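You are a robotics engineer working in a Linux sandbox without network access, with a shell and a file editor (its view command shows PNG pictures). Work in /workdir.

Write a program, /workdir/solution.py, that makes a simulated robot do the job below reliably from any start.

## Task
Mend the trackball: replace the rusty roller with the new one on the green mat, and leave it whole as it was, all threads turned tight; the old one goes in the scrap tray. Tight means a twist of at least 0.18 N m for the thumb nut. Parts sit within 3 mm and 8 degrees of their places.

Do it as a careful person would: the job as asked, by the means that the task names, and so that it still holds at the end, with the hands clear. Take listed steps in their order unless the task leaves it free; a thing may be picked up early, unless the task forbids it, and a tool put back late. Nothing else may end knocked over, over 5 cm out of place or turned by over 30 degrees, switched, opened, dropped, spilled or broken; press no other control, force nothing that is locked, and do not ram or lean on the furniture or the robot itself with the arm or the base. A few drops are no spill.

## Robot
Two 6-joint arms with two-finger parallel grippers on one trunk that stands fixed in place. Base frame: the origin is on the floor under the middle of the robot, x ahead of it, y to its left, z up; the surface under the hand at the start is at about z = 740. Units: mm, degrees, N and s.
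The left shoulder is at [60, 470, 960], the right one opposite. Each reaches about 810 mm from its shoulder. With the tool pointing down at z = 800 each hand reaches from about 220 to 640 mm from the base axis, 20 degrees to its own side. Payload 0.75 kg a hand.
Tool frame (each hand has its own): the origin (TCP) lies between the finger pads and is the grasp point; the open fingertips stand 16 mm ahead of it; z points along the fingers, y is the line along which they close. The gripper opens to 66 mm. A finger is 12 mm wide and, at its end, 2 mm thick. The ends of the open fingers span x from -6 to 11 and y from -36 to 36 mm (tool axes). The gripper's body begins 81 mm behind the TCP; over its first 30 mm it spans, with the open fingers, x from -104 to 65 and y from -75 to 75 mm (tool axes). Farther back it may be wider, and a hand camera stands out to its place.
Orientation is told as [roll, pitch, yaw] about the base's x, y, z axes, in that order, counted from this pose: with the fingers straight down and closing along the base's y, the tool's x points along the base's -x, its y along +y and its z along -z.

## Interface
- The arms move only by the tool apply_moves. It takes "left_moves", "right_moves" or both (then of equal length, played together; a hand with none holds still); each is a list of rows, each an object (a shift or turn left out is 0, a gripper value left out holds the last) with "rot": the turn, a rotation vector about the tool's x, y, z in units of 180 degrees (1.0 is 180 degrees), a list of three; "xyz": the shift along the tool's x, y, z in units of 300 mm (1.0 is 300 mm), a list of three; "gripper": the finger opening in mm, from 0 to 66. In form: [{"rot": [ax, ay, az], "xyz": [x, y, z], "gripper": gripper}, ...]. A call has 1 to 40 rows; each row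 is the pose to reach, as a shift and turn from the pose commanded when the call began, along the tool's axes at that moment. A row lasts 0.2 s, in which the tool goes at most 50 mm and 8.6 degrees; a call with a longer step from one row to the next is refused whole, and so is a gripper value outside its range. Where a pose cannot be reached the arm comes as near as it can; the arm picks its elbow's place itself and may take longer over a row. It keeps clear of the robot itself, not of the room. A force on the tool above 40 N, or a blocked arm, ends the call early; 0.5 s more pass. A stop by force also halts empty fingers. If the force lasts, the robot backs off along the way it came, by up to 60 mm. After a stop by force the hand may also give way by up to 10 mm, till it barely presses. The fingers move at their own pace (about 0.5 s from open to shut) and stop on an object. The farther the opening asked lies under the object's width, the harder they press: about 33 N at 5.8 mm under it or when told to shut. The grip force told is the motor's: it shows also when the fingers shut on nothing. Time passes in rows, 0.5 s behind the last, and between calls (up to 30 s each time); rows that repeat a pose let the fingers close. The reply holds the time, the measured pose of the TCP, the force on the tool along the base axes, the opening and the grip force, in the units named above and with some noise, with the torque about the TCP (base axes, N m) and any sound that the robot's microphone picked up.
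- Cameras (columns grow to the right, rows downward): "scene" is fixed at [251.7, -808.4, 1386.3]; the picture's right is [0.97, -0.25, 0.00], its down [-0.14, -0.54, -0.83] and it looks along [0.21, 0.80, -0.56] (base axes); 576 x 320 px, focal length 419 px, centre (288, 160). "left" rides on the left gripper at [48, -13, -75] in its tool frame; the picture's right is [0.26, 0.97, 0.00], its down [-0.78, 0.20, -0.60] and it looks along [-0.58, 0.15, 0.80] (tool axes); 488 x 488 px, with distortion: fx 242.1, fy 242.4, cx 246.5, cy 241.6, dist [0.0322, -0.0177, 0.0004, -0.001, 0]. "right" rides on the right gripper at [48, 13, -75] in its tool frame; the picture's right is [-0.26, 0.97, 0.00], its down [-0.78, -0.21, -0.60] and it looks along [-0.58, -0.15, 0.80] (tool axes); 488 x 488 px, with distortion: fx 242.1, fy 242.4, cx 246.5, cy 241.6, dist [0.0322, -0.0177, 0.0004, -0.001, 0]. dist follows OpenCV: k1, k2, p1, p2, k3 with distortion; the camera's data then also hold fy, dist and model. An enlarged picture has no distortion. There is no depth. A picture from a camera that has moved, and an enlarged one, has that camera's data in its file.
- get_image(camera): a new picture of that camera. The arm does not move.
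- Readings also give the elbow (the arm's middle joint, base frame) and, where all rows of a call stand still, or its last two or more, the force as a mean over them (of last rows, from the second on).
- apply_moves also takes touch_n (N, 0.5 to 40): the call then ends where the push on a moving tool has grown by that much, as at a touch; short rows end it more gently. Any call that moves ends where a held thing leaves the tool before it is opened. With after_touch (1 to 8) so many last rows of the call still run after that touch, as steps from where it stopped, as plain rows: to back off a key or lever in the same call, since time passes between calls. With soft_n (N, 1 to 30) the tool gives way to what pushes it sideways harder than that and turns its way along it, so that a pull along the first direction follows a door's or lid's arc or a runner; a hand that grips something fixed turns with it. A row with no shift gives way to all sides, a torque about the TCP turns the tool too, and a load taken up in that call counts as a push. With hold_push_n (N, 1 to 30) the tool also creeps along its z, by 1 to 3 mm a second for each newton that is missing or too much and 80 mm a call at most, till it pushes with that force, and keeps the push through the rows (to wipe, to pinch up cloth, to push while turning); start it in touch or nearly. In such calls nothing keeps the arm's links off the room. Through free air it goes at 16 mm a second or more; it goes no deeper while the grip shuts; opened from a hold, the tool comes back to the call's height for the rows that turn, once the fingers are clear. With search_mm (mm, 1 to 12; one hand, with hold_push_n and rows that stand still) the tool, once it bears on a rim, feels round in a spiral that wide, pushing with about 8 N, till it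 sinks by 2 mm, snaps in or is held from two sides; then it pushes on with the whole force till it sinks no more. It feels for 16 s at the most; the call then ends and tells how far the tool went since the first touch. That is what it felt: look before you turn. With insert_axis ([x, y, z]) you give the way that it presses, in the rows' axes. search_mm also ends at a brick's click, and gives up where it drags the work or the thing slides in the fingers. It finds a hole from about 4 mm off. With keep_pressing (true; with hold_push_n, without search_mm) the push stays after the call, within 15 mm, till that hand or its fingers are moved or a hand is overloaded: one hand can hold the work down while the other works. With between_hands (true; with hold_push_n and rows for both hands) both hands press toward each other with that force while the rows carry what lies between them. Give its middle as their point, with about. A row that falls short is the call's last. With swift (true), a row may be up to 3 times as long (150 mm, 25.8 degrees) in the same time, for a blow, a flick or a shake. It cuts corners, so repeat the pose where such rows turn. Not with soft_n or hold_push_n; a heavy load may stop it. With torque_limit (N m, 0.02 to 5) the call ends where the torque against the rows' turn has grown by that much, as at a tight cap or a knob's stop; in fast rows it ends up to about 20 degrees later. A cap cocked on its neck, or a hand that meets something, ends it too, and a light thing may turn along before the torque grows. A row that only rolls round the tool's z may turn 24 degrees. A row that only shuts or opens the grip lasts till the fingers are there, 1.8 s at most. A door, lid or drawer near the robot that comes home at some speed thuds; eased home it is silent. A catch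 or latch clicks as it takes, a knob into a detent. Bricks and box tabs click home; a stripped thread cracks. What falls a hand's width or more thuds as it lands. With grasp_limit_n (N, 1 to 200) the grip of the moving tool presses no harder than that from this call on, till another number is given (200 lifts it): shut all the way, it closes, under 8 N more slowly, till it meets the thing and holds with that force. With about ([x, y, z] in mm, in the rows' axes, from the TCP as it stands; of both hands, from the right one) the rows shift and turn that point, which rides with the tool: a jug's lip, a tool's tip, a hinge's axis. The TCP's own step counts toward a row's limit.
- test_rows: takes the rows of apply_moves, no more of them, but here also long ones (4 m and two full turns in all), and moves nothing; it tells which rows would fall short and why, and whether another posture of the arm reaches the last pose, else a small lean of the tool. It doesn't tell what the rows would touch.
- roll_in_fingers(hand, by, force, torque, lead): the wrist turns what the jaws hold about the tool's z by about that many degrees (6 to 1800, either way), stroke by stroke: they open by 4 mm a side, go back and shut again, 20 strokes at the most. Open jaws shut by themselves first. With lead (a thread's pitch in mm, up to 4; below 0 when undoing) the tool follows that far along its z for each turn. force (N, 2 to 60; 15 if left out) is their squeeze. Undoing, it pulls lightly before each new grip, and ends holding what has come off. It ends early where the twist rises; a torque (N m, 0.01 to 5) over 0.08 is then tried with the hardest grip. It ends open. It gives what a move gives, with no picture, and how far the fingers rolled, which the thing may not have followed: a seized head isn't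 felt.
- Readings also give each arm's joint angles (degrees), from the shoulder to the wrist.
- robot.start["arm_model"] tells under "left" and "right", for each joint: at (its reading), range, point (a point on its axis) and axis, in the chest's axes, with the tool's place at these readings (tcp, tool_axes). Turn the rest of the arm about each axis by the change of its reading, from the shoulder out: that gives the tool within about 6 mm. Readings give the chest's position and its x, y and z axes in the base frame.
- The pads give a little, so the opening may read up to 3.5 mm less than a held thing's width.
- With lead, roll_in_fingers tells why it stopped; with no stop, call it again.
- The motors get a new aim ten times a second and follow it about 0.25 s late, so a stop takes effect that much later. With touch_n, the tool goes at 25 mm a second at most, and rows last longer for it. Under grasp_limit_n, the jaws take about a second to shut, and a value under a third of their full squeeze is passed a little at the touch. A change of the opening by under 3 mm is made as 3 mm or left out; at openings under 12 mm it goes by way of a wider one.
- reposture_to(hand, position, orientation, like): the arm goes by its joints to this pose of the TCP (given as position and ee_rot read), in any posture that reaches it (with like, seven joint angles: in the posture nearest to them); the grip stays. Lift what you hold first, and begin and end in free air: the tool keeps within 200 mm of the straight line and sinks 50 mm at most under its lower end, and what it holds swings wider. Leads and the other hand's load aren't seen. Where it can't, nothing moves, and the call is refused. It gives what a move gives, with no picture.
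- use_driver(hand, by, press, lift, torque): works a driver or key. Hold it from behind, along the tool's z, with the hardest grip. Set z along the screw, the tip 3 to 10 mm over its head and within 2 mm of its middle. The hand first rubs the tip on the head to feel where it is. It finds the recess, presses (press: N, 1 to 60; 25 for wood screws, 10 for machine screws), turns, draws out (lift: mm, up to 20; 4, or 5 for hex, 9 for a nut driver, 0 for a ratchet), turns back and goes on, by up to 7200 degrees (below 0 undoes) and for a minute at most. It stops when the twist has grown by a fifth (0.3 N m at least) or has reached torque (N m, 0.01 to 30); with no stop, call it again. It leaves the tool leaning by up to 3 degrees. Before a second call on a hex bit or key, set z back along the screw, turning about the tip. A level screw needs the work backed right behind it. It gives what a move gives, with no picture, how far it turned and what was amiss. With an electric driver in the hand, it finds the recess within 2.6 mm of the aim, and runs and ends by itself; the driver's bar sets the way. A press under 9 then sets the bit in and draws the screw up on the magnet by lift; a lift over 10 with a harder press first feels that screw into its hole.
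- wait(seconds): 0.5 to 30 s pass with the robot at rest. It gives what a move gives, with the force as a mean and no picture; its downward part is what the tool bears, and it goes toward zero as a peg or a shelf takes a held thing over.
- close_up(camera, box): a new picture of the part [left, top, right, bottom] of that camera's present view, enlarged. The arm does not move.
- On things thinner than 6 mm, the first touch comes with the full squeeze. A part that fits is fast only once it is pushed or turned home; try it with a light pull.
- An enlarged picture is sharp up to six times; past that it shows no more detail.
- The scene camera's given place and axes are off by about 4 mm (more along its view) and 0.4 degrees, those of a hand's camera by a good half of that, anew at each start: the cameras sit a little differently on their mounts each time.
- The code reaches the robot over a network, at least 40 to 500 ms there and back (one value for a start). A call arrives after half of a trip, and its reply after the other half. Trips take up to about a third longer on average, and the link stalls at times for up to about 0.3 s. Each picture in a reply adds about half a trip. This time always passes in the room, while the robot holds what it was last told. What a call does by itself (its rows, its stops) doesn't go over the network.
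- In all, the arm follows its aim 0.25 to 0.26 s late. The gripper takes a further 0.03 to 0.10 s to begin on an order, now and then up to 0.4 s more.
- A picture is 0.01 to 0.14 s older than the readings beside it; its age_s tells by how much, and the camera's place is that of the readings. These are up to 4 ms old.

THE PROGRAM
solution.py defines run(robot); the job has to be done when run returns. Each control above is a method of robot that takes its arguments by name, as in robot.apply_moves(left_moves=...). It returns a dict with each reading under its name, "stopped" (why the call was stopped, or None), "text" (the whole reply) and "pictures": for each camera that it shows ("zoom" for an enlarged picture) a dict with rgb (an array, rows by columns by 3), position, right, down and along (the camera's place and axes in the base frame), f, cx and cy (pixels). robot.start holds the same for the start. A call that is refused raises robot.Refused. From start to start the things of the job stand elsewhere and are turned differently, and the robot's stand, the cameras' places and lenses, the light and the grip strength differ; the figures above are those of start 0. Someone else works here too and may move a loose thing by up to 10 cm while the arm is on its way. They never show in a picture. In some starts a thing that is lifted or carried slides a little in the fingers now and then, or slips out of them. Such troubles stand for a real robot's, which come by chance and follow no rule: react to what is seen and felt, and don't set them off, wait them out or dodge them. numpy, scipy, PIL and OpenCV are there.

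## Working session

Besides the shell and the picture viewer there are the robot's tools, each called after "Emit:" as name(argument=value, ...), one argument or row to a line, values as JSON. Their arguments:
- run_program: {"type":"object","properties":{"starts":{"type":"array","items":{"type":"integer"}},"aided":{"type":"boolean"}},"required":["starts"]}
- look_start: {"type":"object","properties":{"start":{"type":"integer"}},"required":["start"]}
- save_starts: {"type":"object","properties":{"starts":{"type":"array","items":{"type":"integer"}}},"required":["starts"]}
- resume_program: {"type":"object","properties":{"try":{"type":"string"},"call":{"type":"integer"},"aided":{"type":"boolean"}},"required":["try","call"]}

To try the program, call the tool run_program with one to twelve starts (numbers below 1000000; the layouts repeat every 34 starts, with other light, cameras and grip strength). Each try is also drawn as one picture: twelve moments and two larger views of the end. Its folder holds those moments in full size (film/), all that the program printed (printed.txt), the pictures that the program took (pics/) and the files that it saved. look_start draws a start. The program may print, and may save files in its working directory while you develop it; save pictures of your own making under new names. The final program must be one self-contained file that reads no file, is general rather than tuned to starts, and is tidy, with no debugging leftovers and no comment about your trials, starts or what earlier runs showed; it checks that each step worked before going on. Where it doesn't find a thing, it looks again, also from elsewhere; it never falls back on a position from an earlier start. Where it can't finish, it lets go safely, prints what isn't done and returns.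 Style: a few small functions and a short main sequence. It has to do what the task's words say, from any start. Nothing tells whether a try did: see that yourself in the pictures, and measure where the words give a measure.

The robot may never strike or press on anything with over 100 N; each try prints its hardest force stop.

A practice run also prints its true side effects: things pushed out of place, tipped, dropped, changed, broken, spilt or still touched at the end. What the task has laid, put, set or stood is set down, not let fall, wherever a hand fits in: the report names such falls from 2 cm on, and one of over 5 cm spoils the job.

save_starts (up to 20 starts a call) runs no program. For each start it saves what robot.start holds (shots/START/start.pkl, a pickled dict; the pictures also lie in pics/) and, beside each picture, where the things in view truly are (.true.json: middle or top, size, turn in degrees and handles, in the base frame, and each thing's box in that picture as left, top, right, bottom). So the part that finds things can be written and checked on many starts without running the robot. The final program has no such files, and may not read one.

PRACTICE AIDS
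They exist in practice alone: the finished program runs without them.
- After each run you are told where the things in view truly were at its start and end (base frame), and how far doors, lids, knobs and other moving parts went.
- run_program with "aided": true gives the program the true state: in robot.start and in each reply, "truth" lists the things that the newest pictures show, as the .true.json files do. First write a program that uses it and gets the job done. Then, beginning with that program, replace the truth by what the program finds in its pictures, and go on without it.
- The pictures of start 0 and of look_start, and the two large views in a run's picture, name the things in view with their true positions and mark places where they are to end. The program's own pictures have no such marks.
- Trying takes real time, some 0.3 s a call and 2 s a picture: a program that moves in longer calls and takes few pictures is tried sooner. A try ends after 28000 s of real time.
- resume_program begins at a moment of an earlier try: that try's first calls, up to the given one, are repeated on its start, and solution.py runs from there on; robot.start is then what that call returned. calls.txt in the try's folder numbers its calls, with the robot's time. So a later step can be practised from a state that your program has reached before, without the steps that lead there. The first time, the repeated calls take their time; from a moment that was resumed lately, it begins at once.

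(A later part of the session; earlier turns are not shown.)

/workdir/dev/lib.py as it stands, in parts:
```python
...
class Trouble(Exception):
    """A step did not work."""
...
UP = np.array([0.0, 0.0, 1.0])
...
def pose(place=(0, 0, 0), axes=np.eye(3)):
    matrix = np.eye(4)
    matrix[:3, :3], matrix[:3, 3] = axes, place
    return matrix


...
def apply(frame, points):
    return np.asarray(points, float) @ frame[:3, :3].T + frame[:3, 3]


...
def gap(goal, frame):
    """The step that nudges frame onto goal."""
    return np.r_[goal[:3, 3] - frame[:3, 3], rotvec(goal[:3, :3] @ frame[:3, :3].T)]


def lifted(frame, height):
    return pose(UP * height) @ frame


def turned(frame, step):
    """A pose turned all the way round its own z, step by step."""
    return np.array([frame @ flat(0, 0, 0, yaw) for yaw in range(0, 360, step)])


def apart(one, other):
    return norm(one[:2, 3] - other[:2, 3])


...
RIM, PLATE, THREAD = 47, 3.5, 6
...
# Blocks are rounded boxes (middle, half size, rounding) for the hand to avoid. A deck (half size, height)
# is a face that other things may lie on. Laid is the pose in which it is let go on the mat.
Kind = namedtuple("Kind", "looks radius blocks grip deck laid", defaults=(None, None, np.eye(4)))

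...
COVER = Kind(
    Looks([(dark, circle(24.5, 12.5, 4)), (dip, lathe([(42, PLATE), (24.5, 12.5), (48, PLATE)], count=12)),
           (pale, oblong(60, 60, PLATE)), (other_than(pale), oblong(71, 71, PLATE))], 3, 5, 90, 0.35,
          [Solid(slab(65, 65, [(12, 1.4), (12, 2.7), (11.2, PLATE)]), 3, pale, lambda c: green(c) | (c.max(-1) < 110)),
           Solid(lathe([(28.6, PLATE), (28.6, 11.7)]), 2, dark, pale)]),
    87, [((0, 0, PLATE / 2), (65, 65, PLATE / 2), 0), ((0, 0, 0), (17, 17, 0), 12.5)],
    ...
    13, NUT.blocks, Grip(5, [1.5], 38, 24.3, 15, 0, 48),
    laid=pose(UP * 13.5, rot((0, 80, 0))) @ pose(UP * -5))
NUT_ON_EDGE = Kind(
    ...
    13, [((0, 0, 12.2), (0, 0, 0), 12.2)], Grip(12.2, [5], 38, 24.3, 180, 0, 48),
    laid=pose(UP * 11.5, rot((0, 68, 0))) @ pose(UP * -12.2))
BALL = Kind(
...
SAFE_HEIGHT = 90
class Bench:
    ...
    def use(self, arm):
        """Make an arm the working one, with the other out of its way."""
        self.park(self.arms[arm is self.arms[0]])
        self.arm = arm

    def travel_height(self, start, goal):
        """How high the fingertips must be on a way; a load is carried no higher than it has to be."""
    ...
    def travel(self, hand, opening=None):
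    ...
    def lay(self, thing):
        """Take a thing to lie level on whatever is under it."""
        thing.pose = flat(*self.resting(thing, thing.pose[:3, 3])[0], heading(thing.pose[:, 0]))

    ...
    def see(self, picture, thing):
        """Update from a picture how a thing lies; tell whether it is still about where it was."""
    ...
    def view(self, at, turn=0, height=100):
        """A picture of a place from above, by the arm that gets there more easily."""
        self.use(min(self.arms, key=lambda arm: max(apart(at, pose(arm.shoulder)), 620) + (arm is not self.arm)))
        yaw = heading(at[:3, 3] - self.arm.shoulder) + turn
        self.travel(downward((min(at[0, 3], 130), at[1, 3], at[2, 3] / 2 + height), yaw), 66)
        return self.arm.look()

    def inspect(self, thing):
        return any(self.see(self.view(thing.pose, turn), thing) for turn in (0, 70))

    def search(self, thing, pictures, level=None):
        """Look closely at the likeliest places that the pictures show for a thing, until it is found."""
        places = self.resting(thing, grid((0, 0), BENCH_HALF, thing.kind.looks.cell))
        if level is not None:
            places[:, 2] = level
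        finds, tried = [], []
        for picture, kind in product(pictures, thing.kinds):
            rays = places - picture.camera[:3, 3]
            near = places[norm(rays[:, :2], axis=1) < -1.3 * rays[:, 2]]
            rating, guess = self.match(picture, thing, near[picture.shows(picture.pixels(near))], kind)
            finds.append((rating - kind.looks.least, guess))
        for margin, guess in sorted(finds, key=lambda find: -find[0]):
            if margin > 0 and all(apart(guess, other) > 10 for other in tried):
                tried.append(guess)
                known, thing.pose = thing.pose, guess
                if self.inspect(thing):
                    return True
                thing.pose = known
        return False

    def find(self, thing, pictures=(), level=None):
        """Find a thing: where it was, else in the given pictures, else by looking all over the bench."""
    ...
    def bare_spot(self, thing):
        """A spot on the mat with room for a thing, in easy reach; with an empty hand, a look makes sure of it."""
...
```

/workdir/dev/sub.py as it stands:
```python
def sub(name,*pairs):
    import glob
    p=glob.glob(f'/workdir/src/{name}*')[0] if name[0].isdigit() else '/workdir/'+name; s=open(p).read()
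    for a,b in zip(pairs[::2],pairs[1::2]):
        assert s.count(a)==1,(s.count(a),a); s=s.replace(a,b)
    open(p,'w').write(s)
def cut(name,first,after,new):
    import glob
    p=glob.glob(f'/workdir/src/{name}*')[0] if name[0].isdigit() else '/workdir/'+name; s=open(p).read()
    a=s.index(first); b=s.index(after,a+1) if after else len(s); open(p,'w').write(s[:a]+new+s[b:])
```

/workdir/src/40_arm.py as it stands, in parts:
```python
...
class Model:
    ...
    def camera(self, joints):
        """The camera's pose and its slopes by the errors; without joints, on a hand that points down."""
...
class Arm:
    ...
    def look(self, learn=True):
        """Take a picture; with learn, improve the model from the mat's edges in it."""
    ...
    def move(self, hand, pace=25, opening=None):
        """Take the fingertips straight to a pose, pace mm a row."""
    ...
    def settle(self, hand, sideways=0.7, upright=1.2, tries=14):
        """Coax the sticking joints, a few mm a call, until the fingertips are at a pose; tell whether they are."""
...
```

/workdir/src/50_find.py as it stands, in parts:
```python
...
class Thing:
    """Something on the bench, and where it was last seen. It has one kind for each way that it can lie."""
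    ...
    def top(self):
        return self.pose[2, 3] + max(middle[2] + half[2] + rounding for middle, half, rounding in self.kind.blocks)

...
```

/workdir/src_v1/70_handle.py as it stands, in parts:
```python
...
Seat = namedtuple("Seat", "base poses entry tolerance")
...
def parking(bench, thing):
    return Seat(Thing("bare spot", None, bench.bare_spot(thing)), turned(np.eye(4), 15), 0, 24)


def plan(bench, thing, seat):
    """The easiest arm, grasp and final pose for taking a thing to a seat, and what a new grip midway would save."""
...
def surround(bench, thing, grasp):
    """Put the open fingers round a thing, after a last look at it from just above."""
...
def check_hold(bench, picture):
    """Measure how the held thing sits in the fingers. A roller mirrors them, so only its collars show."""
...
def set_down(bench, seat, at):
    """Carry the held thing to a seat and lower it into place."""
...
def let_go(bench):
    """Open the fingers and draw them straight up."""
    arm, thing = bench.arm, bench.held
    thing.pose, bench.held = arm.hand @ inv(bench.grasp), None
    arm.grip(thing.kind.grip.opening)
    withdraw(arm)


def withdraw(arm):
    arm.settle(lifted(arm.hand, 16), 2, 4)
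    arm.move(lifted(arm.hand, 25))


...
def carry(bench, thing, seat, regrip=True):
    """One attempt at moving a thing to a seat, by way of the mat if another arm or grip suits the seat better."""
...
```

```bash
cd /workdir; cat src/70_handle.py src/80_nuts.py src/90_main.py; cat dev/build.sh dev/devtools.py dev/sub.py
```

```text
# ---------------------------------------------------------------- picking up and setting down

# Where a thing belongs: at one of the poses, in the frame of base. It must be lined up before it comes
# within entry mm of its final height, and counts as there within tolerance mm.
Seat = namedtuple("Seat", "base poses entry tolerance")
Plan = namedtuple("Plan", "cost arm grasp seat")


def parking(bench, thing):
    return Seat(Thing("bare spot", None, bench.bare_spot(thing)), turned(np.eye(4), 15), 0, 24)


def plan(bench, thing, seat):
    """The easiest arm, grasp and final pose for taking a thing to a seat, and what a new grip midway would save."""
    grasps = bench.grasp[None] if bench.held else thing.grasps()
    shallow = 0.7 * (grasps[:, 2, 3] - grasps[:, 2, 3].min())
    plans, parts = [], []
    for arm in [bench.arm] if bench.held else bench.arms:
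        taking = shallow if bench.held else shallow + bench.effort(arm, thing.pose @ grasps, thing)
        leaving = np.array([bench.effort(arm, seat.base.pose @ at @ grasps, thing) for at in seat.poses])
        at, grasp = np.unravel_index((taking + leaving).argmin(), leaving.shape)
        plans.append(Plan(taking[grasp] + leaving[at, grasp], arm, grasps[grasp], seat.poses[at]))
        parts.append((taking.min(), leaving.min()))
    best = min(plans, key=lambda plan: plan.cost + (plan.arm is not bench.arm))
    if np.isinf(np.min(parts, 0)).any():
        raise Trouble(f"the {thing.name} or its place is out of reach")
    return best, best.cost - np.min(parts, 0).sum()


def surround(bench, thing, grasp):
    """Put the open fingers round a thing, after a last look at it from just above."""
    arm, expected = bench.arm, thing.pose
    bench.travel(lifted(expected @ grasp, 22 + thing.top() - (expected @ grasp)[2, 3]), thing.kind.grip.opening)
    if not bench.see(arm.look(), thing) or apart(thing.pose, expected) > 8:
        raise Trouble(f"the {thing.name} is not where it was")
    hand = thing.pose @ grasp
    above = lifted(hand, thing.top() - hand[2, 3] + 4)
    arm.move(above)
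    arm.settle(above, 1.5, 4)
    if not arm.settle(hand) and norm(gap(hand, arm.hand)[:3]) > 3:
        raise Trouble(f"the fingers do not get round the {thing.name}")


def take(bench, thing):
    """Shut the fingers on a thing and lift it straight out of its place."""
    arm = bench.arm
    arm.grip(0)
    if abs(arm.width - thing.kind.grip.width) > 3.5:
        raise Trouble(f"the fingers did not close on the {thing.name}")
    bench.held, bench.grasp = thing, inv(thing.pose) @ arm.hand
    arm.settle(lifted(arm.hand, 19), 2, 4)


def check_hold(bench, picture):
    """Measure how the held thing sits in the fingers. A roller mirrors them, so only its collars show."""
    thing, hand = bench.held, bench.arm.hand
    thing.pose = hand @ inv(bench.grasp)
    if thing.kind.looks.solids:
        found = thing.measure(picture, [thing.pose], (3, 3, 0.7, 1, 1, 3))
    else:
        places = apply(thing.pose, grid((0, 0), (6, 0), 0.1)[:, 0])
        rating, at = picture.match(COLLARS, places, [thing.pose[:3, :3]])
        found = rating > 0.3
        if found:
            thing.pose = at
    bench.grasp = inv(thing.pose) @ hand
    return found


def set_down(bench, seat, at):
    """Carry the held thing to a seat and lower it into place."""
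    arm, thing, base = bench.arm, bench.held, seat.base
    hand = base.pose @ at @ bench.grasp
    heights = [seat.entry + 10]
    if base.kind:
        heights.insert(0, bench.travel_height(hand, hand) - hand[2, 3])
    for height in heights:
        bench.travel(lifted(hand, height))
        picture = arm.look(learn=False)
        check_hold(bench, picture)
        if base.kind and base.kind is not RING and thing.kind is not COVER and not bench.see(picture, base):
            raise Trouble(f"the {base.name} is not where it was")
        hand = base.pose @ at @ bench.grasp
    if seat.entry:
        arm.settle(lifted(hand, seat.entry + 3), 0.4, 1.5)
    arm.settle(hand, min(0.4 * seat.tolerance, 2))
    if arm.hand[2, 3] - hand[2, 3] > max(2.5, 0.3 * seat.tolerance):
        raise Trouble(f"the {thing.name} does not go down into its place")


def let_go(bench):
    """Open the fingers and draw them straight up."""
    arm, thing = bench.arm, bench.held
    thing.pose, bench.held = arm.hand @ inv(bench.grasp), None
    arm.grip(thing.kind.grip.opening)
    withdraw(arm)


def withdraw(arm):
    arm.settle(lifted(arm.hand, 16), 2, 4)
    arm.move(lifted(arm.hand, 25))


def seated(bench, thing, seat, at):
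    """Look whether a thing has ended up in its seat."""
    picture = bench.arm.look()
    if seat.base.kind:
        bench.see(picture, seat.base)
    thing.pose = seat.base.pose @ at
    return bench.see(picture, thing) and apart(thing.pose, seat.base.pose @ at) < seat.tolerance


def carry(bench, thing, seat, regrip=True):
    """One attempt at moving a thing to a seat, by way of the mat if another arm or grip suits the seat better."""
    best, saving = plan(bench, thing, seat)
    if regrip and saving > 16:
        carry(bench, thing, parking(bench, thing), False)
        best, saving = plan(bench, thing, seat)
    if np.isinf(best.cost):
        raise Trouble(f"no arm can take the {thing.name} to its place")
    bench.use(best.arm)
    surround(bench, thing, best.grasp)
    take(bench, thing)
    set_down(bench, seat, best.seat)
    let_go(bench)
    if not seated(bench, thing, seat, best.seat):
        raise Trouble(f"the {thing.name} is not in its place")


def bring(bench, thing, seat):
    if seat.base.kind is not RING:
        bench.find(seat.base)
    bench.find(thing)
    if norm(gap(thing.pose, seat.base.pose @ seat.poses[0])[:3]) > seat.tolerance:
        carry(bench, thing, seat)


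def put_aside(bench, thing):
    bench.find(thing)
    if thing.pose[2, 3] > 3:
        carry(bench, thing, parking(bench, thing), False)


def free_hand(bench):
    """After trouble, lay down whatever is still held and draw the hand back."""
    arm, thing = bench.arm, bench.held
    if thing and abs(arm.width - thing.kind.grip.width) < 5:
        arm.settle(lifted(arm.hand, 12), 2, 4)
        seat = parking(bench, thing)
        with suppress(Trouble):
            set_down(bench, seat, plan(bench, thing, seat)[0].seat)
    if thing:
        let_go(bench)
        thing.pose = flat(*bench.resting(thing, thing.pose[:3, 3])[0], heading(thing.pose[:, 0]))
    elif arm.hand[2, 3] < SAFE_HEIGHT:
        arm.grip(min(arm.width + 12, 66))
        withdraw(arm)


def persist(bench, step, *arguments):
    """Do a step; where it goes wrong, free the hand and do it again."""
    for tries_left in range(6, -1, -1):
        try:
            return step(bench, *arguments)
        except Trouble:
            with suppress(Trouble):
                free_hand(bench)
            if not tries_left:
                raise


# ---------------------------------------------------------------- thumb nuts

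TIGHT, WRIST_FRICTION = 0.18, 0.12


def stud_seat(cover, stud):
    """Where a loose nut rests on its stud, at the start of the thread."""
    return Seat(cover, turned(flat(*stud, PLATE + THREAD), 10), 5, 2)


def nut_height(bench, nut, cover, stud):
    """Measure how far above the cover a nut sits on its stud."""
    guesses = np.array([flat(*stud, PLATE + height) for height in (0, THREAD / 2, THREAD)])
    for turn in (0, 60, -60):
        picture = bench.view(cover.pose @ guesses[0], turn, 70)
        if bench.see(picture, cover) and nut.measure(picture, cover.pose @ guesses, (0.3, 0.3, 5, 0.1, 0.1, 0)):
            return nut.pose[2, 3] - cover.pose[2, 3] - PLATE
    raise Trouble("a thumb nut is not on its stud")


def reach_nut(bench, nut):
    """Put the fingers round a nut; give the arm and how far it can roll either way."""
    best = plan(bench, nut, Seat(nut, [np.eye(4)], 0, 0))[0]
    bench.use(best.arm)
    surround(bench, nut, best.grasp)
    return best.arm, min(np.clip(120 - 4 * lean(best.grasp), 60, 110), 165 - abs(best.arm.joints[ROLL]))


def spin(arm, scope, turns):
    """Turn the nut between the open fingers, anticlockwise if turns is positive, and follow it along its thread."""
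    start, count = arm.hand, int(abs(turns) * 180 / scope) + 1
    half = turns * 180 / count
    for stroke in range(1, count + 1):
        arm.roll((-half, 21.5), (2 * half, 36), (-half, None))
        arm.settle(lifted(start, min(turns * stroke / count, THREAD)), 0.9, 1.5)


def wind(arm):
    """One clockwise stroke with the hardest grip, which ends at a firm twist; give the highest twist."""
    arm.roll((40, 0))
    angle = twist = 0
    while angle < 80 and twist < TIGHT + WRIST_FRICTION + 0.08:
        step = 16 if twist < 0.15 else 5
        arm.roll((-step, None))
        angle, twist = angle + max(step, 8), max(twist, arm.twist)
    arm.grip(36)
    return twist - WRIST_FRICTION


def loosen(bench, nut, cover, stud):
    bench.find(cover)
    for _ in range(3):
        height = nut_height(bench, nut, cover, stud)
        if height > THREAD - 1.5:
            return
        arm, scope = reach_nut(bench, nut)
        arm.roll((-20, 0), (50, 36), (-30, None))
        spin(arm, scope, THREAD - height + 2)
        withdraw(arm)
    raise Trouble("a thumb nut does not come loose")


def tighten(bench, nut, cover, stud):
    height = nut_height(bench, nut, cover, stud)
    arm, scope = reach_nut(bench, nut)
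    if height > 2:
        spin(arm, scope, 1 - min(height, THREAD + 0.5))
    hand = arm.hand
    for _ in range(20):
        twist = wind(arm)
        arm.settle(hand, 0.9, 1.5)
        if twist > TIGHT:
            break
    withdraw(arm)
    if twist <= TIGHT or nut_height(bench, nut, cover, stud) > 2.5:
        raise Trouble("a thumb nut is not tight on the cover")


# ---------------------------------------------------------------- the job

def find_trackball(bench, pictures):
    """The cover, turned so that the nuts are on its studs, and with it the case, the ball and the nuts."""
    cover = bench.add("cover", COVER)
    bench.find(cover, pictures, RIM)

    def nuts_seen(at):
        places = apply(at, [(*stud, PLATE) for stud in STUDS])
        return sum(picture.rate(NUT.looks.marks, places, np.eye(3)).sum() for picture in pictures)

    cover.pose = max(turned(cover.pose, 90)[:2], key=nuts_seen)
    case = bench.add("case", CASE, lifted(cover.pose, -RIM))
    ball = bench.add("ball", BALL, lifted(case.pose, 13.8))
    return case, cover, ball, [bench.add("thumb nut", NUT, cover.pose @ flat(*stud, PLATE)) for stud in STUDS]


def find_rusty_slot(bench, case):
    """The pose of the rusty roller in the open case's frame."""
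    slots = turned(np.eye(4), 60) @ SLOT
    for turn in (0, 70, -70):
        picture = bench.view(case.pose, turn)
        bench.see(picture, case)
        ratings = [picture.rate(RUSTY_ROLLER.looks.marks[:3], at[None, :3, 3], at[:3, :3])[0] for at in case.pose @ slots]
        if max(ratings) > 0.4:
            return slots[np.argmax(ratings)]
    raise Trouble("no roller looks rusty")


def swap_roller(bench, case, new, tray):
    slot = persist(bench, find_rusty_slot, case)
    rusty = bench.add("rusty roller", RUSTY_ROLLER, case.pose @ slot)
    for turn in (120, 240):
        bench.add("sound roller", STEEL_ROLLER, case.pose @ flat(0, 0, 0, turn) @ slot)
    persist(bench, bring, rusty, Seat(tray, turned(flat(0, 0, 5), 30), 0, 30))
    persist(bench, bring, new, Seat(case, turned(slot, 180), 8, 2.5))


def mend(bench):
    pictures = persist(bench, Bench.survey)
    case, cover, ball, nuts = find_trackball(bench, pictures)
    ring, tray, new = bench.add("ball ring", RING), bench.add("scrap tray", TRAY), bench.add("new roller", STEEL_ROLLER)
    for thing in (tray, new, ring):
        persist(bench, Bench.find, thing, pictures)
    for nut, stud in zip(nuts, STUDS):
        persist(bench, loosen, nut, cover, stud)
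        persist(bench, put_aside, nut)
    persist(bench, put_aside, cover)
    persist(bench, bring, ball, Seat(ring, turned(flat(0, 0, 4.3), 15), 0, 4))
    swap_roller(bench, case, new, tray)
    persist(bench, bring, ball, Seat(case, turned(flat(0, 0, 13.8), 15), 0, 3))
    persist(bench, bring, cover, Seat(case, [flat(0, 0, RIM)], 14.5, 2))
    for nut, stud in zip(nuts, STUDS):
        persist(bench, bring, nut, stud_seat(cover, stud))
        persist(bench, tighten, nut, cover, stud)


def run(robot):
    try:
        bench = Bench(robot)
        try:
            mend(bench)
        finally:
            persist(bench, Bench.park, bench.arm)
    except Trouble as trouble:
        print(f"The trackball is not mended: {trouble}.")
#!/bin/bash
# build.sh [extra files...] -> solution.py ; also dev/lib.py
cd /workdir; cat src/[0-9]*.py > dev/lib.py; cat dev/lib.py "$@" > solution.py; python3 -c "import ast;ast.parse(open('solution.py').read())"


import pickle, os, sys, copy, time as _time, traceback
np.set_printoptions(precision=1, suppress=True, linewidth=200)
KINDS={k:v for k,v in list(globals().items()) if isinstance(v,Kind)}
def _freeze(b):
    return dict(arms=[({**a.model.__dict__,'sightings':list(a.model.sightings)},{x:y for x,y in a.__dict__.items() if x not in('robot','model','reply')}) for a in b.arms],
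        arm=b.arms.index(b.arm),things=[{**t.__dict__,'kind':[k for k,v in KINDS.items() if v is t.kind][0]} for t in b.things],
        held=b.things.index(b.held) if b.held else None,rest={k:v for k,v in b.__dict__.items() if k not in('arms','arm','things','held')})
class Spy:
    def __init__(s, robot):
        s.r=robot; s.start=robot.start; s.Refused=robot.Refused; s.log=[]; s.n=0; s.bench=None; s.snaps={}; s.memo={}
    def snap(s):
        if s.bench: s.snaps[s.n]=(_freeze(s.bench),copy.deepcopy(s.memo))
    def __getattr__(s, name):
        def call(**kw):
            s.snap()
            r=getattr(s.r,name)(**kw); s.n+=1; s.log.append((name,kw,r))
            odd=[l for l in r.get('text','').split('\n') if name!='get_image' and not l.startswith(('left','right','chest','time','stops so far'))]
            if odd: note('   !',s.n,odd)
            return r
        return call
    def dump(s):
        s.snap(); pickle.dump((s.start,[(n,k,{**r,'pictures':0}) for n,k,r in s.log]),open('log.pkl','wb')); pickle.dump(s.snaps,open('snaps.pkl','wb'))
    def truth(s,*words):
        for name,kw,r in s.log[::-1]:
            if r.get('truth'):
                t=r['truth']; t=t if isinstance(t,list) else [e for v in t.values() if isinstance(v,list) for e in v]
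                return [(e['name'],e['centre'],e['yaw'],e['tilt']) for e in t if 'tilt' in e and any(w in e['name'] for w in words)]
    def resume(s,run,call):
        snaps=pickle.load(open(f'/workdir/runs/{run}/snaps.pkl','rb')); z,s.memo=snaps[call]; s.n=call
        s.snaps={k:v for k,v in snaps.items() if k<call}
        b=Bench.__new__(Bench); b.__dict__.update(z['rest']); b.arms=[]; b.things=[]
        for m,d in z['arms']:
            a=Arm.__new__(Arm); a.__dict__.update(d); a.robot=s; a.model=Model.__new__(Model); a.model.__dict__.update(m); b.arms.append(a)
            if a.side+'_position' in s.start: a.read(s.start)
        for d in z['things']:
            t=Thing(d['name'],KINDS[d['kind']]); t.__dict__.update({**d,'kind':t.kind}); b.things.append(t)
        b.arm=b.arms[z['arm']]; b.held=None if z['held'] is None else b.things[z['held']]; s.bench=b
        return b
_bench_init=Bench.__init__
def _spy_init(b,robot): _bench_init(b,robot); robot.bench=b
Bench.__init__=_spy_init
_arm_look=Arm.look
SHOTS=[]; PATH=[]; SPY=[None]
def _spy_look(a,*r,**k):
    t=a.hand; p=_arm_look(a,*r,**k); d=a.robot.log[-1][2]['pictures'][a.side]
    SHOTS.append((a.robot.n,a.side,{a.side:{**d,'rgb':None}},p.camera,a.hand,a.width,a.joints.copy(),a.robot.truth(''))); cv2.imwrite(f'look_{a.robot.n:04d}.png',p.rgb[...,::-1].astype(np.uint8))
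    for n,c,*_ in SHOTS[-1][-1] or []:
        if n=='green mat': a.robot.memo['o']=np.r_[c[:2],746.5]
    j=gap(a.hand,t)[:3]
    if norm(j)>1.2: note('   jump',a.robot.n,j)
    return p
Arm.look=_spy_look
_arm_read=Arm.read
def _spy_read(a,r):
    a.reply=r; _arm_read(a,r); PATH.append((a.robot.n,a.side,a.hand,a.joints,a.width,a.twist,r[a.side+'_wrist_force']))
Arm.read=_spy_read
NOTES=open('notes.txt','w',buffering=1)
def note(*a): print(*a,file=NOTES)
def ps(T): return np.r_[T[:3,3],rotvec(T[:3,:3])]
def eul(T): return np.r_[T[:3,3],Rotation.from_matrix(T[:3,:3]).as_euler('zyx',degrees=True)[::-1]]
_measure=Thing.measure
def _true(t):
    s=SPY[0]; T=[(np.array(c)-s.memo.get('o',0),y,ti) for n,c,y,ti in s.truth(t.name.split()[-1].replace('ball','yellow ball')) or []]
    return 'true %s %s %s'%min(T,key=lambda e:norm(e[0]-t.pose[:3,3])) if T else ''
def _spy_measure(t,picture,*a,**k):
    ok=_measure(t,picture,*a,**k)
    if t is not SPY[0].bench.held: note('  see',SPY[0].n,t.name,eul(t.pose)[[0,1,2,5]] if ok else 'NOT FOUND',_true(t))
    return ok
Thing.measure=_spy_measure
_settle=Arm.settle
def _spy_settle(a,hand,*r,**k):
    n=a.robot.n; ok=_settle(a,hand,*r,**k)
    if a.robot.n-n>7 or not ok: note('  settle',n,'+%d'%(a.robot.n-n),r,ok,gap(a.hand,hand))
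    return ok
Arm.settle=_spy_settle
def _wrap(name):
    f=globals()[name]
    def g(*a,**k):
        if name not in('check_hold','wind','nut_height','plan','let_go','seated'): note(name,SPY[0].n,*[x.name for x in a if isinstance(x,Thing)],SPY[0].bench.arm.side[0])
        try: r=f(*a,**k)
        except Trouble as e:
            if not hasattr(e,'told'): e.told=1; note('TROUBLE',SPY[0].n,e)
            raise
        if name=='plan': note('  ->',r[0].arm.side,'cost %.1f save %.1f'%(r[0].cost,r[1]),eul(r[0].grasp@pose(axes=DOWN)))
        if name in('nut_height','wind'): note('  ',name,SPY[0].n,'%.2f'%r,[(e[1][2],e[2]) for e in SPY[0].truth('nut') or []] if name!='wind' else '')
        if name=='check_hold': b=a[0]; note('  hold',SPY[0].n,r,eul(b.grasp@pose(axes=DOWN)),'at',b.held.pose[:3,3],_true(b.held))
        if name=='take': note('  width',a[0].arm.width,'grasp',eul(a[0].grasp@pose(axes=DOWN)))
        return r
    globals()[name]=g
for _n in 'plan surround take set_down let_go seated bring put_aside loosen spin tighten free_hand nut_height wind check_hold'.split():
    if _n in globals(): _wrap(_n)
def state(a,tag=''):
    r=a.reply; T=a.hand
    note(tag,'#',a.robot.n,'tip',eul(T@pose(axes=DOWN)),'w',a.width,'g',r[a.side+'_grasp_force'],'F',r[a.side+'_wrist_force'],'tw %.2f'%a.twist)
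_run=globals().get('run')
def run(robot):
    spy=SPY[0]=Spy(robot); t0=_time.process_time()
    try: (globals().get('experiment') or _run)(spy)
    except Exception as e: traceback.print_exc(file=NOTES); print('EXC',repr(e)[:100])
    note('END',spy.n,'cpu %d'%(_time.process_time()-t0),'looks',len(SHOTS))
    spy.dump(); pickle.dump(SHOTS,open('shots.pkl','wb')); pickle.dump(PATH,open('path.pkl','wb'))
def sub(name,*pairs):
    import glob
    p=glob.glob(f'/workdir/src/{name}*')[0] if name[0].isdigit() else '/workdir/'+name; s=open(p).read()
    for a,b in zip(pairs[::2],pairs[1::2]):
        assert s.count(a)==1,(s.count(a),a); s=s.replace(a,b)
    open(p,'w').write(s)
def cut(name,first,after,new):
    import glob
    p=glob.glob(f'/workdir/src/{name}*')[0] if name[0].isdigit() else '/workdir/'+name; s=open(p).read()
    a=s.index(first); b=s.index(after,a+1) if after else len(s); open(p,'w').write(s[:a]+new+s[b:])
```

```bash
cd /workdir; cat dev/t43.py; python3 dev/t43.py 023 2>&1 | cut -c1-260 | tail -40; cat dev/e13.py; grep -h -- '->' runs/023_start{0,1,11}/notes.txt | head -50
```

```text
import sys,pickle,re,glob; sys.path.insert(0,'/workdir/dev')
from lib import *
for d in sorted(glob.glob(f'/workdir/runs/{sys.argv[1]}*')):
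    P={n:(h,w,tw,side) for n,side,h,j,w,tw,F in pickle.load(open(d+'/path.pkl','rb'))}
    t=open(d+'/notes.txt').read()
    for part in t.split('\ntighten')[1:]:
        ends=[int(m) for m in re.findall(r'wind (\d+)',part)]; seqs=[]
        for e in ends:
            n=e-1; q=[]
            while n in P and P[n][1]<30: q.append(P[n][2]); n-=1
            seqs.append((q[::-1][1:],P[e][0][:3,3]-P[n if n in P else n-1][0][:3,3]))
        if not seqs: continue
        free=np.concatenate([[0.05]]+[q for q,_ in seqs[:-1] if max(q)<.28])
        print(d.split('start')[1],P[ends[0]][3][0],'free %.2f±%.2f'%(free.mean(),free.std()),' | '.join(' '.join('%d'%round(100*v) for v in q)+' d'+str(dd.round(0)) for q,dd in seqs[-2:]))
0 l free 0.08±0.04 5 2 11 11 13 d[-1.  0.  0.] | 21 25 28 41 d[ 0. -0.  0.]
0 l free 0.11±0.04 10 4 12 11 10 d[ 1. -1.  2.] | -1 12 12 22 26 34 d[1. 2. 2.]
1 l free 0.07±0.03 8 6 -1 3 6 d[-0.  0.  0.] | 11 22 25 36 26 19 26 39 d[-0. -0.  0.]
1 r free 0.06±0.03 7 7 9 2 14 d[ 3. -2.  1.] | 32 37 46 d[1. 0. 1.]
13 l free 0.08±0.05 9 12 15 9 8 d[-0. -1. -0.] | 13 3 11 19 27 32 d[ 0. -1. -0.]
13 l free 0.06±0.03 2 7 5 5 9 d[-0.  0. -0.] | 5 9 14 23 27 36 d[-1. -2.  0.]
2 l free 0.05±0.03 11 -1 11 3 10 d[-1.  0. -0.] | 13 29 38 d[-1.  0. -0.]
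2 r free 0.09±0.04 8 10 7 13 26 d[-0. -2. -1.] | 24 29 33 41 d[ 1. -0. -0.]
3 l free 0.07±0.04 10 7 8 9 14 d[-1. -1. -0.] | 11 20 34 35 42 d[ 0. -1.  0.]
3 l free 0.10±0.04 3 2 5 13 14 d[ 0. -1.  1.] | 9 17 17 26 36 42 d[-0. -1.  2.]
30 l free 0.06±0.03 10 -1 7 6 10 d[-1. -0.  0.] | 10 28 35 39 d[ 0. -0.  1.]
import re
def probe(robot,arm,*tcps):
    origin=arm.model.chain(arm.held_order())[0]
    r=robot.r.test_rows(**{arm.side+'_moves':[{"xyz":(step[:3,3]/300).tolist(),"rot":(rotvec(step[:3,:3])/180).tolist()} for step in inv(origin)@np.array(tcps)]})
    return r['text']
def edge(robot,arm,a,b,R):
    lo,hi=0,1; a,b=np.array(a,float),np.array(b,float)
    if 'every row' not in probe(robot,arm,pose(a,R)): return None
    for _ in range(8):
        m=(lo+hi)/2
        if 'every row' in probe(robot,arm,pose(a,R),pose(a+(b-a)*m,R)): lo=m
        else: hi=m
    return a+(b-a)*(lo+hi)/2
def experiment(robot):
    bench=robot.resume('023_start23',345)
    arm=bench.arm
    bench.travel(downward((-90,-100,110),-50))
    out=[]
    for yaw,p,z,y in [(yaw,0,760,57) for yaw in (60,30,0,-30,-60,-90,-120,-150,-180)]+[(yaw,p,760,57) for yaw in (0,-60,-90,-180) for p in (-15,15,25)]+[(yaw,0,z,57) for yaw in (0,-90,-180) for z in (790,820,850)]+[(-90,0,760,y) for y in (-60,150,250)]:
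        R=rot((0,-p,0))@rot(UP*yaw)@DOWN
        e=edge(robot,arm,(320,y,z),(120,y,z),R); note(yaw,p,e); out.append((e,R))
    pickle.dump(out,open('edge.pkl','wb'))
  -> left cost 9.7 save 0.0 [  0.2  -0.2   3.9  -2.3  -1.9 -50. ]
  -> left cost 0.1 save 0.0 [  0.    0.    3.5  -0.    0.  -40. ]
  -> left cost 17.6 save 0.0 [  0.5  -0.4   4.8  -5.8  -6.9 -40.3]
  -> left cost 12.2 save 0.0 [  0.4  -0.5   4.8  -6.9  -5.8 -50.3]
  -> left cost 4.3 save 1.7 [  0.4  -0.5   4.8  -6.9  -5.8 -50.3]
  -> left cost 0.0 save 0.0 [  0.   0.   5.  -0.   0. -45.]
  -> left cost 0.0 save 0.0 [  0.   0.  18.  -0.   0. -45.]
  -> right cost 31.3 save 29.6 [-0.8 -0.2  4.8 -8.  24.   0. ]
  -> left cost 7.5 save 5.8 [ 0.2  0.   5.3 -0.  -9.   0. ]
  -> right cost 2.1 save 0.0 [  0.   0.   4.  -0.   0. 180.]
  -> left cost 17.6 save 6.7 [  0.3   0.1   5.5   4.  -18.    0. ]
  -> left cost 1.2 save 0.0 [  0.   0.  18.  -0.   0. -45.]
  -> left cost 0.0 save 0.0 [  0.   0.   5.  -0.   0. -45.]
  -> left cost 0.9 save 0.0 [  0.    0.    3.5  -0.    0.  -40. ]
  -> left cost 0.0 save 0.0 [  0.    0.    3.5  -0.    0.  -50. ]
  -> left cost 5.1 save 2.5 [  0.5  -0.4   4.8  -5.8  -6.9 -40.3]
  -> left cost 4.7 save 2.6 [  0.3  -0.6   4.8  -7.8  -4.5 -60.3]
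  -> left cost 4.2 save 0.0 [  0.4  -0.5   4.8  -6.9  -5.8 -50.3]
  -> left cost 10.4 save 0.0 [  0.2  -0.2   3.9  -2.3  -1.9 -50. ]
  -> left cost 0.1 save 0.0 [  0.    0.    3.5  -0.    0.  -60. ]
  -> right cost 9.6 save 0.0 [ 0.   0.   3.5 -0.   0.  50. ]
  -> right cost 0.1 save 0.0 [ 0.   0.   3.5 -0.   0.  50. ]
  -> left cost 0.7 save 0.7 [  0.1  -0.1   5.4  -2.6  -1.5 -60. ]
  -> left cost 0.7 save 0.7 [  0.2  -0.3  18.4  -2.6  -1.5 -60. ]
  -> right cost 0.7 save 0.2 [  0.2  -0.    2.1  -0.   -3.  180. ]
  -> right cost 2.2 save 0.3 [-0.1  0.   4.1 -0.   3.   0. ]
  -> right cost 0.2 save 0.0 [-0.8 -0.   4.4  0.   2.9 -0.3]
  -> right cost 2.2 save 0.3 [-0.1  0.   4.1 -0.   3.   0. ]
  -> right cost 1.5 save 0.8 [0.  0.2 3.  4.  0.  0. ]
  -> right cost 1.5 save 0.9 [0.  0.2 3.  4.  0.  0. ]
  -> right cost 1.5 save 1.0 [0.  0.2 3.  4.  0.  0. ]
  -> left cost 0.7 save 0.5 [  0.2  -0.3  18.4  -2.6  -1.5 -60. ]
  -> left cost 0.7 save 0.7 [  0.1  -0.1   5.4  -2.6  -1.5 -60. ]
  -> left cost 0.7 save 0.0 [  0.    0.    3.5  -0.    0.  -60. ]
  -> left cost 0.0 save 0.0 [  0.    0.    3.5  -0.    0.  -60. ]
  -> right cost 1.0 save 0.0 [ 0.   0.   3.5 -0.   0.  50. ]
  -> right cost 0.0 save 0.0 [ 0.   0.   3.5 -0.   0.  50. ]
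  -> left cost 9.7 save 0.0 [  0.2  -0.2   3.9  -2.3  -1.9 -50. ]
  -> left cost 0.1 save 0.0 [  0.    0.    3.5  -0.    0.  -50. ]
  -> right cost 7.6 save 0.0 [ 0.   0.   3.5 -0.   0.  40. ]
  -> right cost 0.8 save 0.2 [ 0.2  0.2  3.9  1.9 -2.3 40. ]
  -> right cost 0.3 save 0.0 [ 0.5  0.4  4.   2.1 -2.3 39.9]
```

```bash
cd /workdir; cat > /tmp/edit.py <<'EOF'
from sub import *
sub('25','Laid is the pose in which it is let go on the mat.','Let go in its tipped pose, it topples towards upright.',
 '"looks radius blocks grip deck laid", defaults=(None, None, np.eye(4))','"looks radius blocks grip deck tipped", defaults=(None, None, None)',
 'laid=pose(UP * 13.5','tipped=pose(UP * 13.5','laid=pose(UP * 11.5','tipped=pose(UP * 11.5')
sub('60','''    def search(self, thing, pictures, level=None):''','''    def pinpoint(self, thing, base=None):
        """Look at a thing and its base from two sides; correct its height if the lines of sight cross far from it."""
        places, rays = [], []
        for turn in (70, -70):
            picture = self.view(thing.pose, turn, 75)
            if base and base.kind:
                self.see(picture, base)
            if self.see(picture, thing):
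                places.append(thing.pose[:3, 3])
                rays.append((picture.camera[:3, 3] - places[-1]) / (picture.camera[2, 3] - places[-1][2]))
        if len(places) == 2:
            rise = (places[1] - places[0]) @ (rays[0] - rays[1]) / norm(rays[0] - rays[1]) ** 2
            if abs(rise) > 3:
                thing.pose = pose(rays[1] * rise) @ thing.pose
        return bool(places)

    def search(self, thing, pictures, level=None):''',
'''                if self.inspect(thing):
                    return True
''','''                if self.inspect(thing) and self.pinpoint(thing):
                    return True
''')
cut('70','def parking','def plan','''def parking(bench, thing, lie=np.eye(4)):
    return Seat(Thing("bare spot", [None], bench.bare_spot(thing)), turned(np.eye(4), 15) @ lie, 0, 24)


''')
cut('70','def surround','def check_hold','''def surround(bench, thing, grasp):
    """Put the open fingers round a thing, after a last look at it from just above."""
    arm, kind, expected = bench.arm, thing.kind, thing.pose
    bench.travel(lifted(expected @ grasp, 22 + thing.top() - (expected @ grasp)[2, 3]), kind.grip.opening)
    if not bench.see(arm.look(), thing) or apart(thing.pose, expected) > 8 or thing.kind is not kind:
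        raise Trouble(f"the {thing.name} is not as it was")
    hand = thing.pose @ grasp
    above = lifted(hand, thing.top() - hand[2, 3] + 4)
    arm.move(above)
    arm.settle(above, 1.5, 4)
    if not arm.settle(hand) and norm(gap(hand, arm.hand)[:3]) > 3:
        raise Trouble(f"the fingers do not get round the {thing.name}")


def take(bench, thing):
    """Shut the fingers on a thing, which centres it between them, and lift it straight out of its place."""
    arm, grip, axes = bench.arm, thing.kind.grip, bench.arm.hand[:3, :3]
    arm.grip(0)
    if abs(arm.width - grip.width) > 3.5:
        raise Trouble(f"the fingers did not close on the {thing.name}")
    start = arm.hand
    grasp = inv(thing.pose) @ pose(start[:3, 3], axes)
    bench.held, bench.grasp = thing, grasp @ pose(apply(inv(grasp), UP * grip.height) * (0, 1, 0))
    for least in (9, 13):
        arm.settle(lifted(start, 19), 2, 4, 8)
        if arm.hand[2, 3] - start[2, 3] < least:
            arm.settle(start, 2, 2)
            let_go(bench)
            raise Trouble(f"the {thing.name} does not come free")


''')
cut('70','def set_down','def let_go','''def set_down(bench, seat, at):
    """Carry the held thing to a seat, line it up by two looks on the way down, and lower it into place."""
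    arm, thing, base = bench.arm, bench.held, seat.base
    hand = base.pose @ at @ bench.grasp
    for height in (bench.travel_height(hand, hand) - hand[2, 3], seat.entry + 10):
        bench.travel(lifted(hand, height))
        if base.kind:
            picture = arm.look(learn=False)
            check_hold(bench, picture)
            if thing.kind is not COVER and not bench.see(picture, base):
                raise Trouble(f"the {base.name} is not where it was")
            hand = base.pose @ at @ bench.grasp
    if seat.entry:
        arm.settle(lifted(hand, seat.entry + 3), 0.4, 1.5)
    arm.settle(hand, min(0.4 * seat.tolerance, 2))
    if arm.hand[2, 3] - hand[2, 3] > max(2.5, 0.3 * seat.tolerance):
        raise Trouble(f"the {thing.name} does not go down into its place")


''')
cut('70','def seated','def persist','''def carry(bench, thing, seat, regrip=False):
    """One attempt at moving a thing to a seat; with regrip, by way of the mat if another arm or grip is better."""
    best, saving = plan(bench, thing, seat)
    if regrip and saving > 16:
        carry(bench, thing, parking(bench, thing))
        best, saving = plan(bench, thing, seat)
    if np.isinf(best.cost):
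        raise Trouble(f"no arm can take the {thing.name} to its place")
    bench.use(best.arm)
    surround(bench, thing, best.grasp)
    take(bench, thing)
    set_down(bench, seat, best.seat)
    let_go(bench)
    thing.pose = seat.base.pose @ best.seat


def seated(bench, thing, seat):
    """Look whether a thing is in its seat."""
    if apart(thing.pose, seat.base.pose @ seat.poses[0]) > seat.tolerance + 10 or not bench.pinpoint(thing, seat.base):
        return False
    miss = gap(thing.pose, seat.base.pose @ seat.poses[0])
    return norm(miss[:2]) < seat.tolerance and abs(miss[2]) < max(seat.tolerance, 3)


def bring(bench, thing, seat):
    if seat.base.kind:
        bench.find(seat.base)
    bench.find(thing)
    if not seated(bench, thing, seat):
        carry(bench, thing, seat, regrip=True)
        if not seated(bench, thing, seat):
            raise Trouble(f"the {thing.name} is not in its place")


def put_aside(bench, thing):
    bench.find(thing)
    if thing.pose[2, 3] > RIM / 2:
        carry(bench, thing, parking(bench, thing))
        if not bench.inspect(thing):
            raise Trouble(f"the {thing.name} is not where it was laid")


def free_hand(bench):
    """After trouble, lay down whatever is still held and draw the hand back."""
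    arm, thing = bench.arm, bench.held
    if thing and abs(arm.width - thing.kind.grip.width) < 5:
        arm.settle(lifted(arm.hand, 12), 2, 4)
        seat = parking(bench, thing)
        with suppress(Trouble):
            set_down(bench, seat, plan(bench, thing, seat)[0].seat)
    if thing:
        let_go(bench)
        bench.lay(thing)
    elif arm.hand[2, 3] < SAFE_HEIGHT:
        arm.grip(min(arm.width + 12, 66))
        withdraw(arm)


''')
EOF
PYTHONPATH=dev python3 /tmp/edit.py; sed -n 1,30p src/70_handle.py; grep -h "ball" runs/023_start*/notes.txt | head -40
```

```text
# ---------------------------------------------------------------- picking up and setting down

# Where a thing belongs: at one of the poses, in the frame of base. It must be lined up before it comes
# within entry mm of its final height, and counts as there within tolerance mm.
Seat = namedtuple("Seat", "base poses entry tolerance")
Plan = namedtuple("Plan", "cost arm grasp seat")


def parking(bench, thing, lie=np.eye(4)):
    return Seat(Thing("bare spot", [None], bench.bare_spot(thing)), turned(np.eye(4), 15) @ lie, 0, 24)


def plan(bench, thing, seat):
    """The easiest arm, grasp and final pose for taking a thing to a seat, and what a new grip midway would save."""
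    grasps = bench.grasp[None] if bench.held else thing.grasps()
    shallow = 0.7 * (grasps[:, 2, 3] - grasps[:, 2, 3].min())
    plans, parts = [], []
    for arm in [bench.arm] if bench.held else bench.arms:
        taking = shallow if bench.held else shallow + bench.effort(arm, thing.pose @ grasps, thing)
        leaving = np.array([bench.effort(arm, seat.base.pose @ at @ grasps, thing) for at in seat.poses])
        at, grasp = np.unravel_index((taking + leaving).argmin(), leaving.shape)
        plans.append(Plan(taking[grasp] + leaving[at, grasp], arm, grasps[grasp], seat.poses[at]))
        parts.append((taking.min(), leaving.min()))
    best = min(plans, key=lambda plan: plan.cost + (plan.arm is not bench.arm))
    if np.isinf(np.min(parts, 0)).any():
        raise Trouble(f"the {thing.name} or its place is out of reach")
    return best, best.cost - np.min(parts, 0).sum()


def surround(bench, thing, grasp):
  see 49 ball ring [ 85.1 140.3   0.3   0.5] 
bring 315 ball l
  see 318 ball [32.  -2.9 14.  -1.2] true [32.  -3.  39.5] -88.0 1
surround 318 ball l
  see 320 ball [31.9 -2.8 14.1 -0.3] true [32.  -3.  39.5] -88.0 1
take 333 ball l
  see 354 ball ring NOT FOUND 
  see 354 ball [ 85.2 140.2   5.   15.6] true [ 85.  140.   29.5] -71.0 0
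bring 486 ball l
  see 491 ball [ 85.1 140.    4.9  16.3] true [ 85.  140.   29.5] -71.0 0
surround 491 ball l
  see 493 ball [ 85.1 140.    5.   16.3] true [ 85.  140.   29.5] -71.0 0
take 506 ball l
  see 532 ball [31.7 -2.7 14.3 15.9] true [32.  -3.  39.5] -72.0 2
  see 47 ball ring [ 85.  140.3   0.3  -0.5] 
bring 313 ball l
  see 316 ball [31.4 -1.1 13.9 -0. ] true [31.  -1.  39.5] -89.0 0
surround 316 ball l
  see 318 ball [31.7 -1.1 13.6 -0.5] true [31.  -1.  39.5] -89.0 0
take 332 ball l
  see 352 ball ring NOT FOUND 
  see 352 ball [ 85.2 140.5   4.9  14.5] true [ 85.  140.   29.5] -73.0 2
bring 635 ball r
  see 641 ball [ 85.  140.1   4.9  14.3] true [ 85.  140.   29.5] -73.0 2
surround 641 ball l
  see 643 ball [ 85.  140.1   5.   14.4] true [ 85.  140.   29.5] -73.0 2
take 655 ball l
  see 674 ball [26.7 -3.8 14.2 18.2] true [26.  -4.  39.5] -68.0 2
  see 47 ball ring [ 85.1 140.2   0.2  -0.4] 
  see 46 ball ring [ 85.2 140.1   0.2  -0.4] 
bring 280 ball l
  see 283 ball [ 19.5 -21.4  14.    0.5] true [ 19.  -21.   39.5] -100.0 0
surround 283 ball l
  see 286 ball [ 19.6 -21.3  14.    0.3] true [ 19.  -21.   39.5] -100.0 0
take 300 ball l
  see 328 ball ring NOT FOUND 
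  see 328 ball [ 85.2 140.    4.9  44.4] true [ 85.  140.   29.5] -55.0 2
bring 462 ball l
  see 467 ball [ 85.1 140.    4.8  44.7] true [ 85.  140.   29.5] -55.0 2
surround 467 ball l
```

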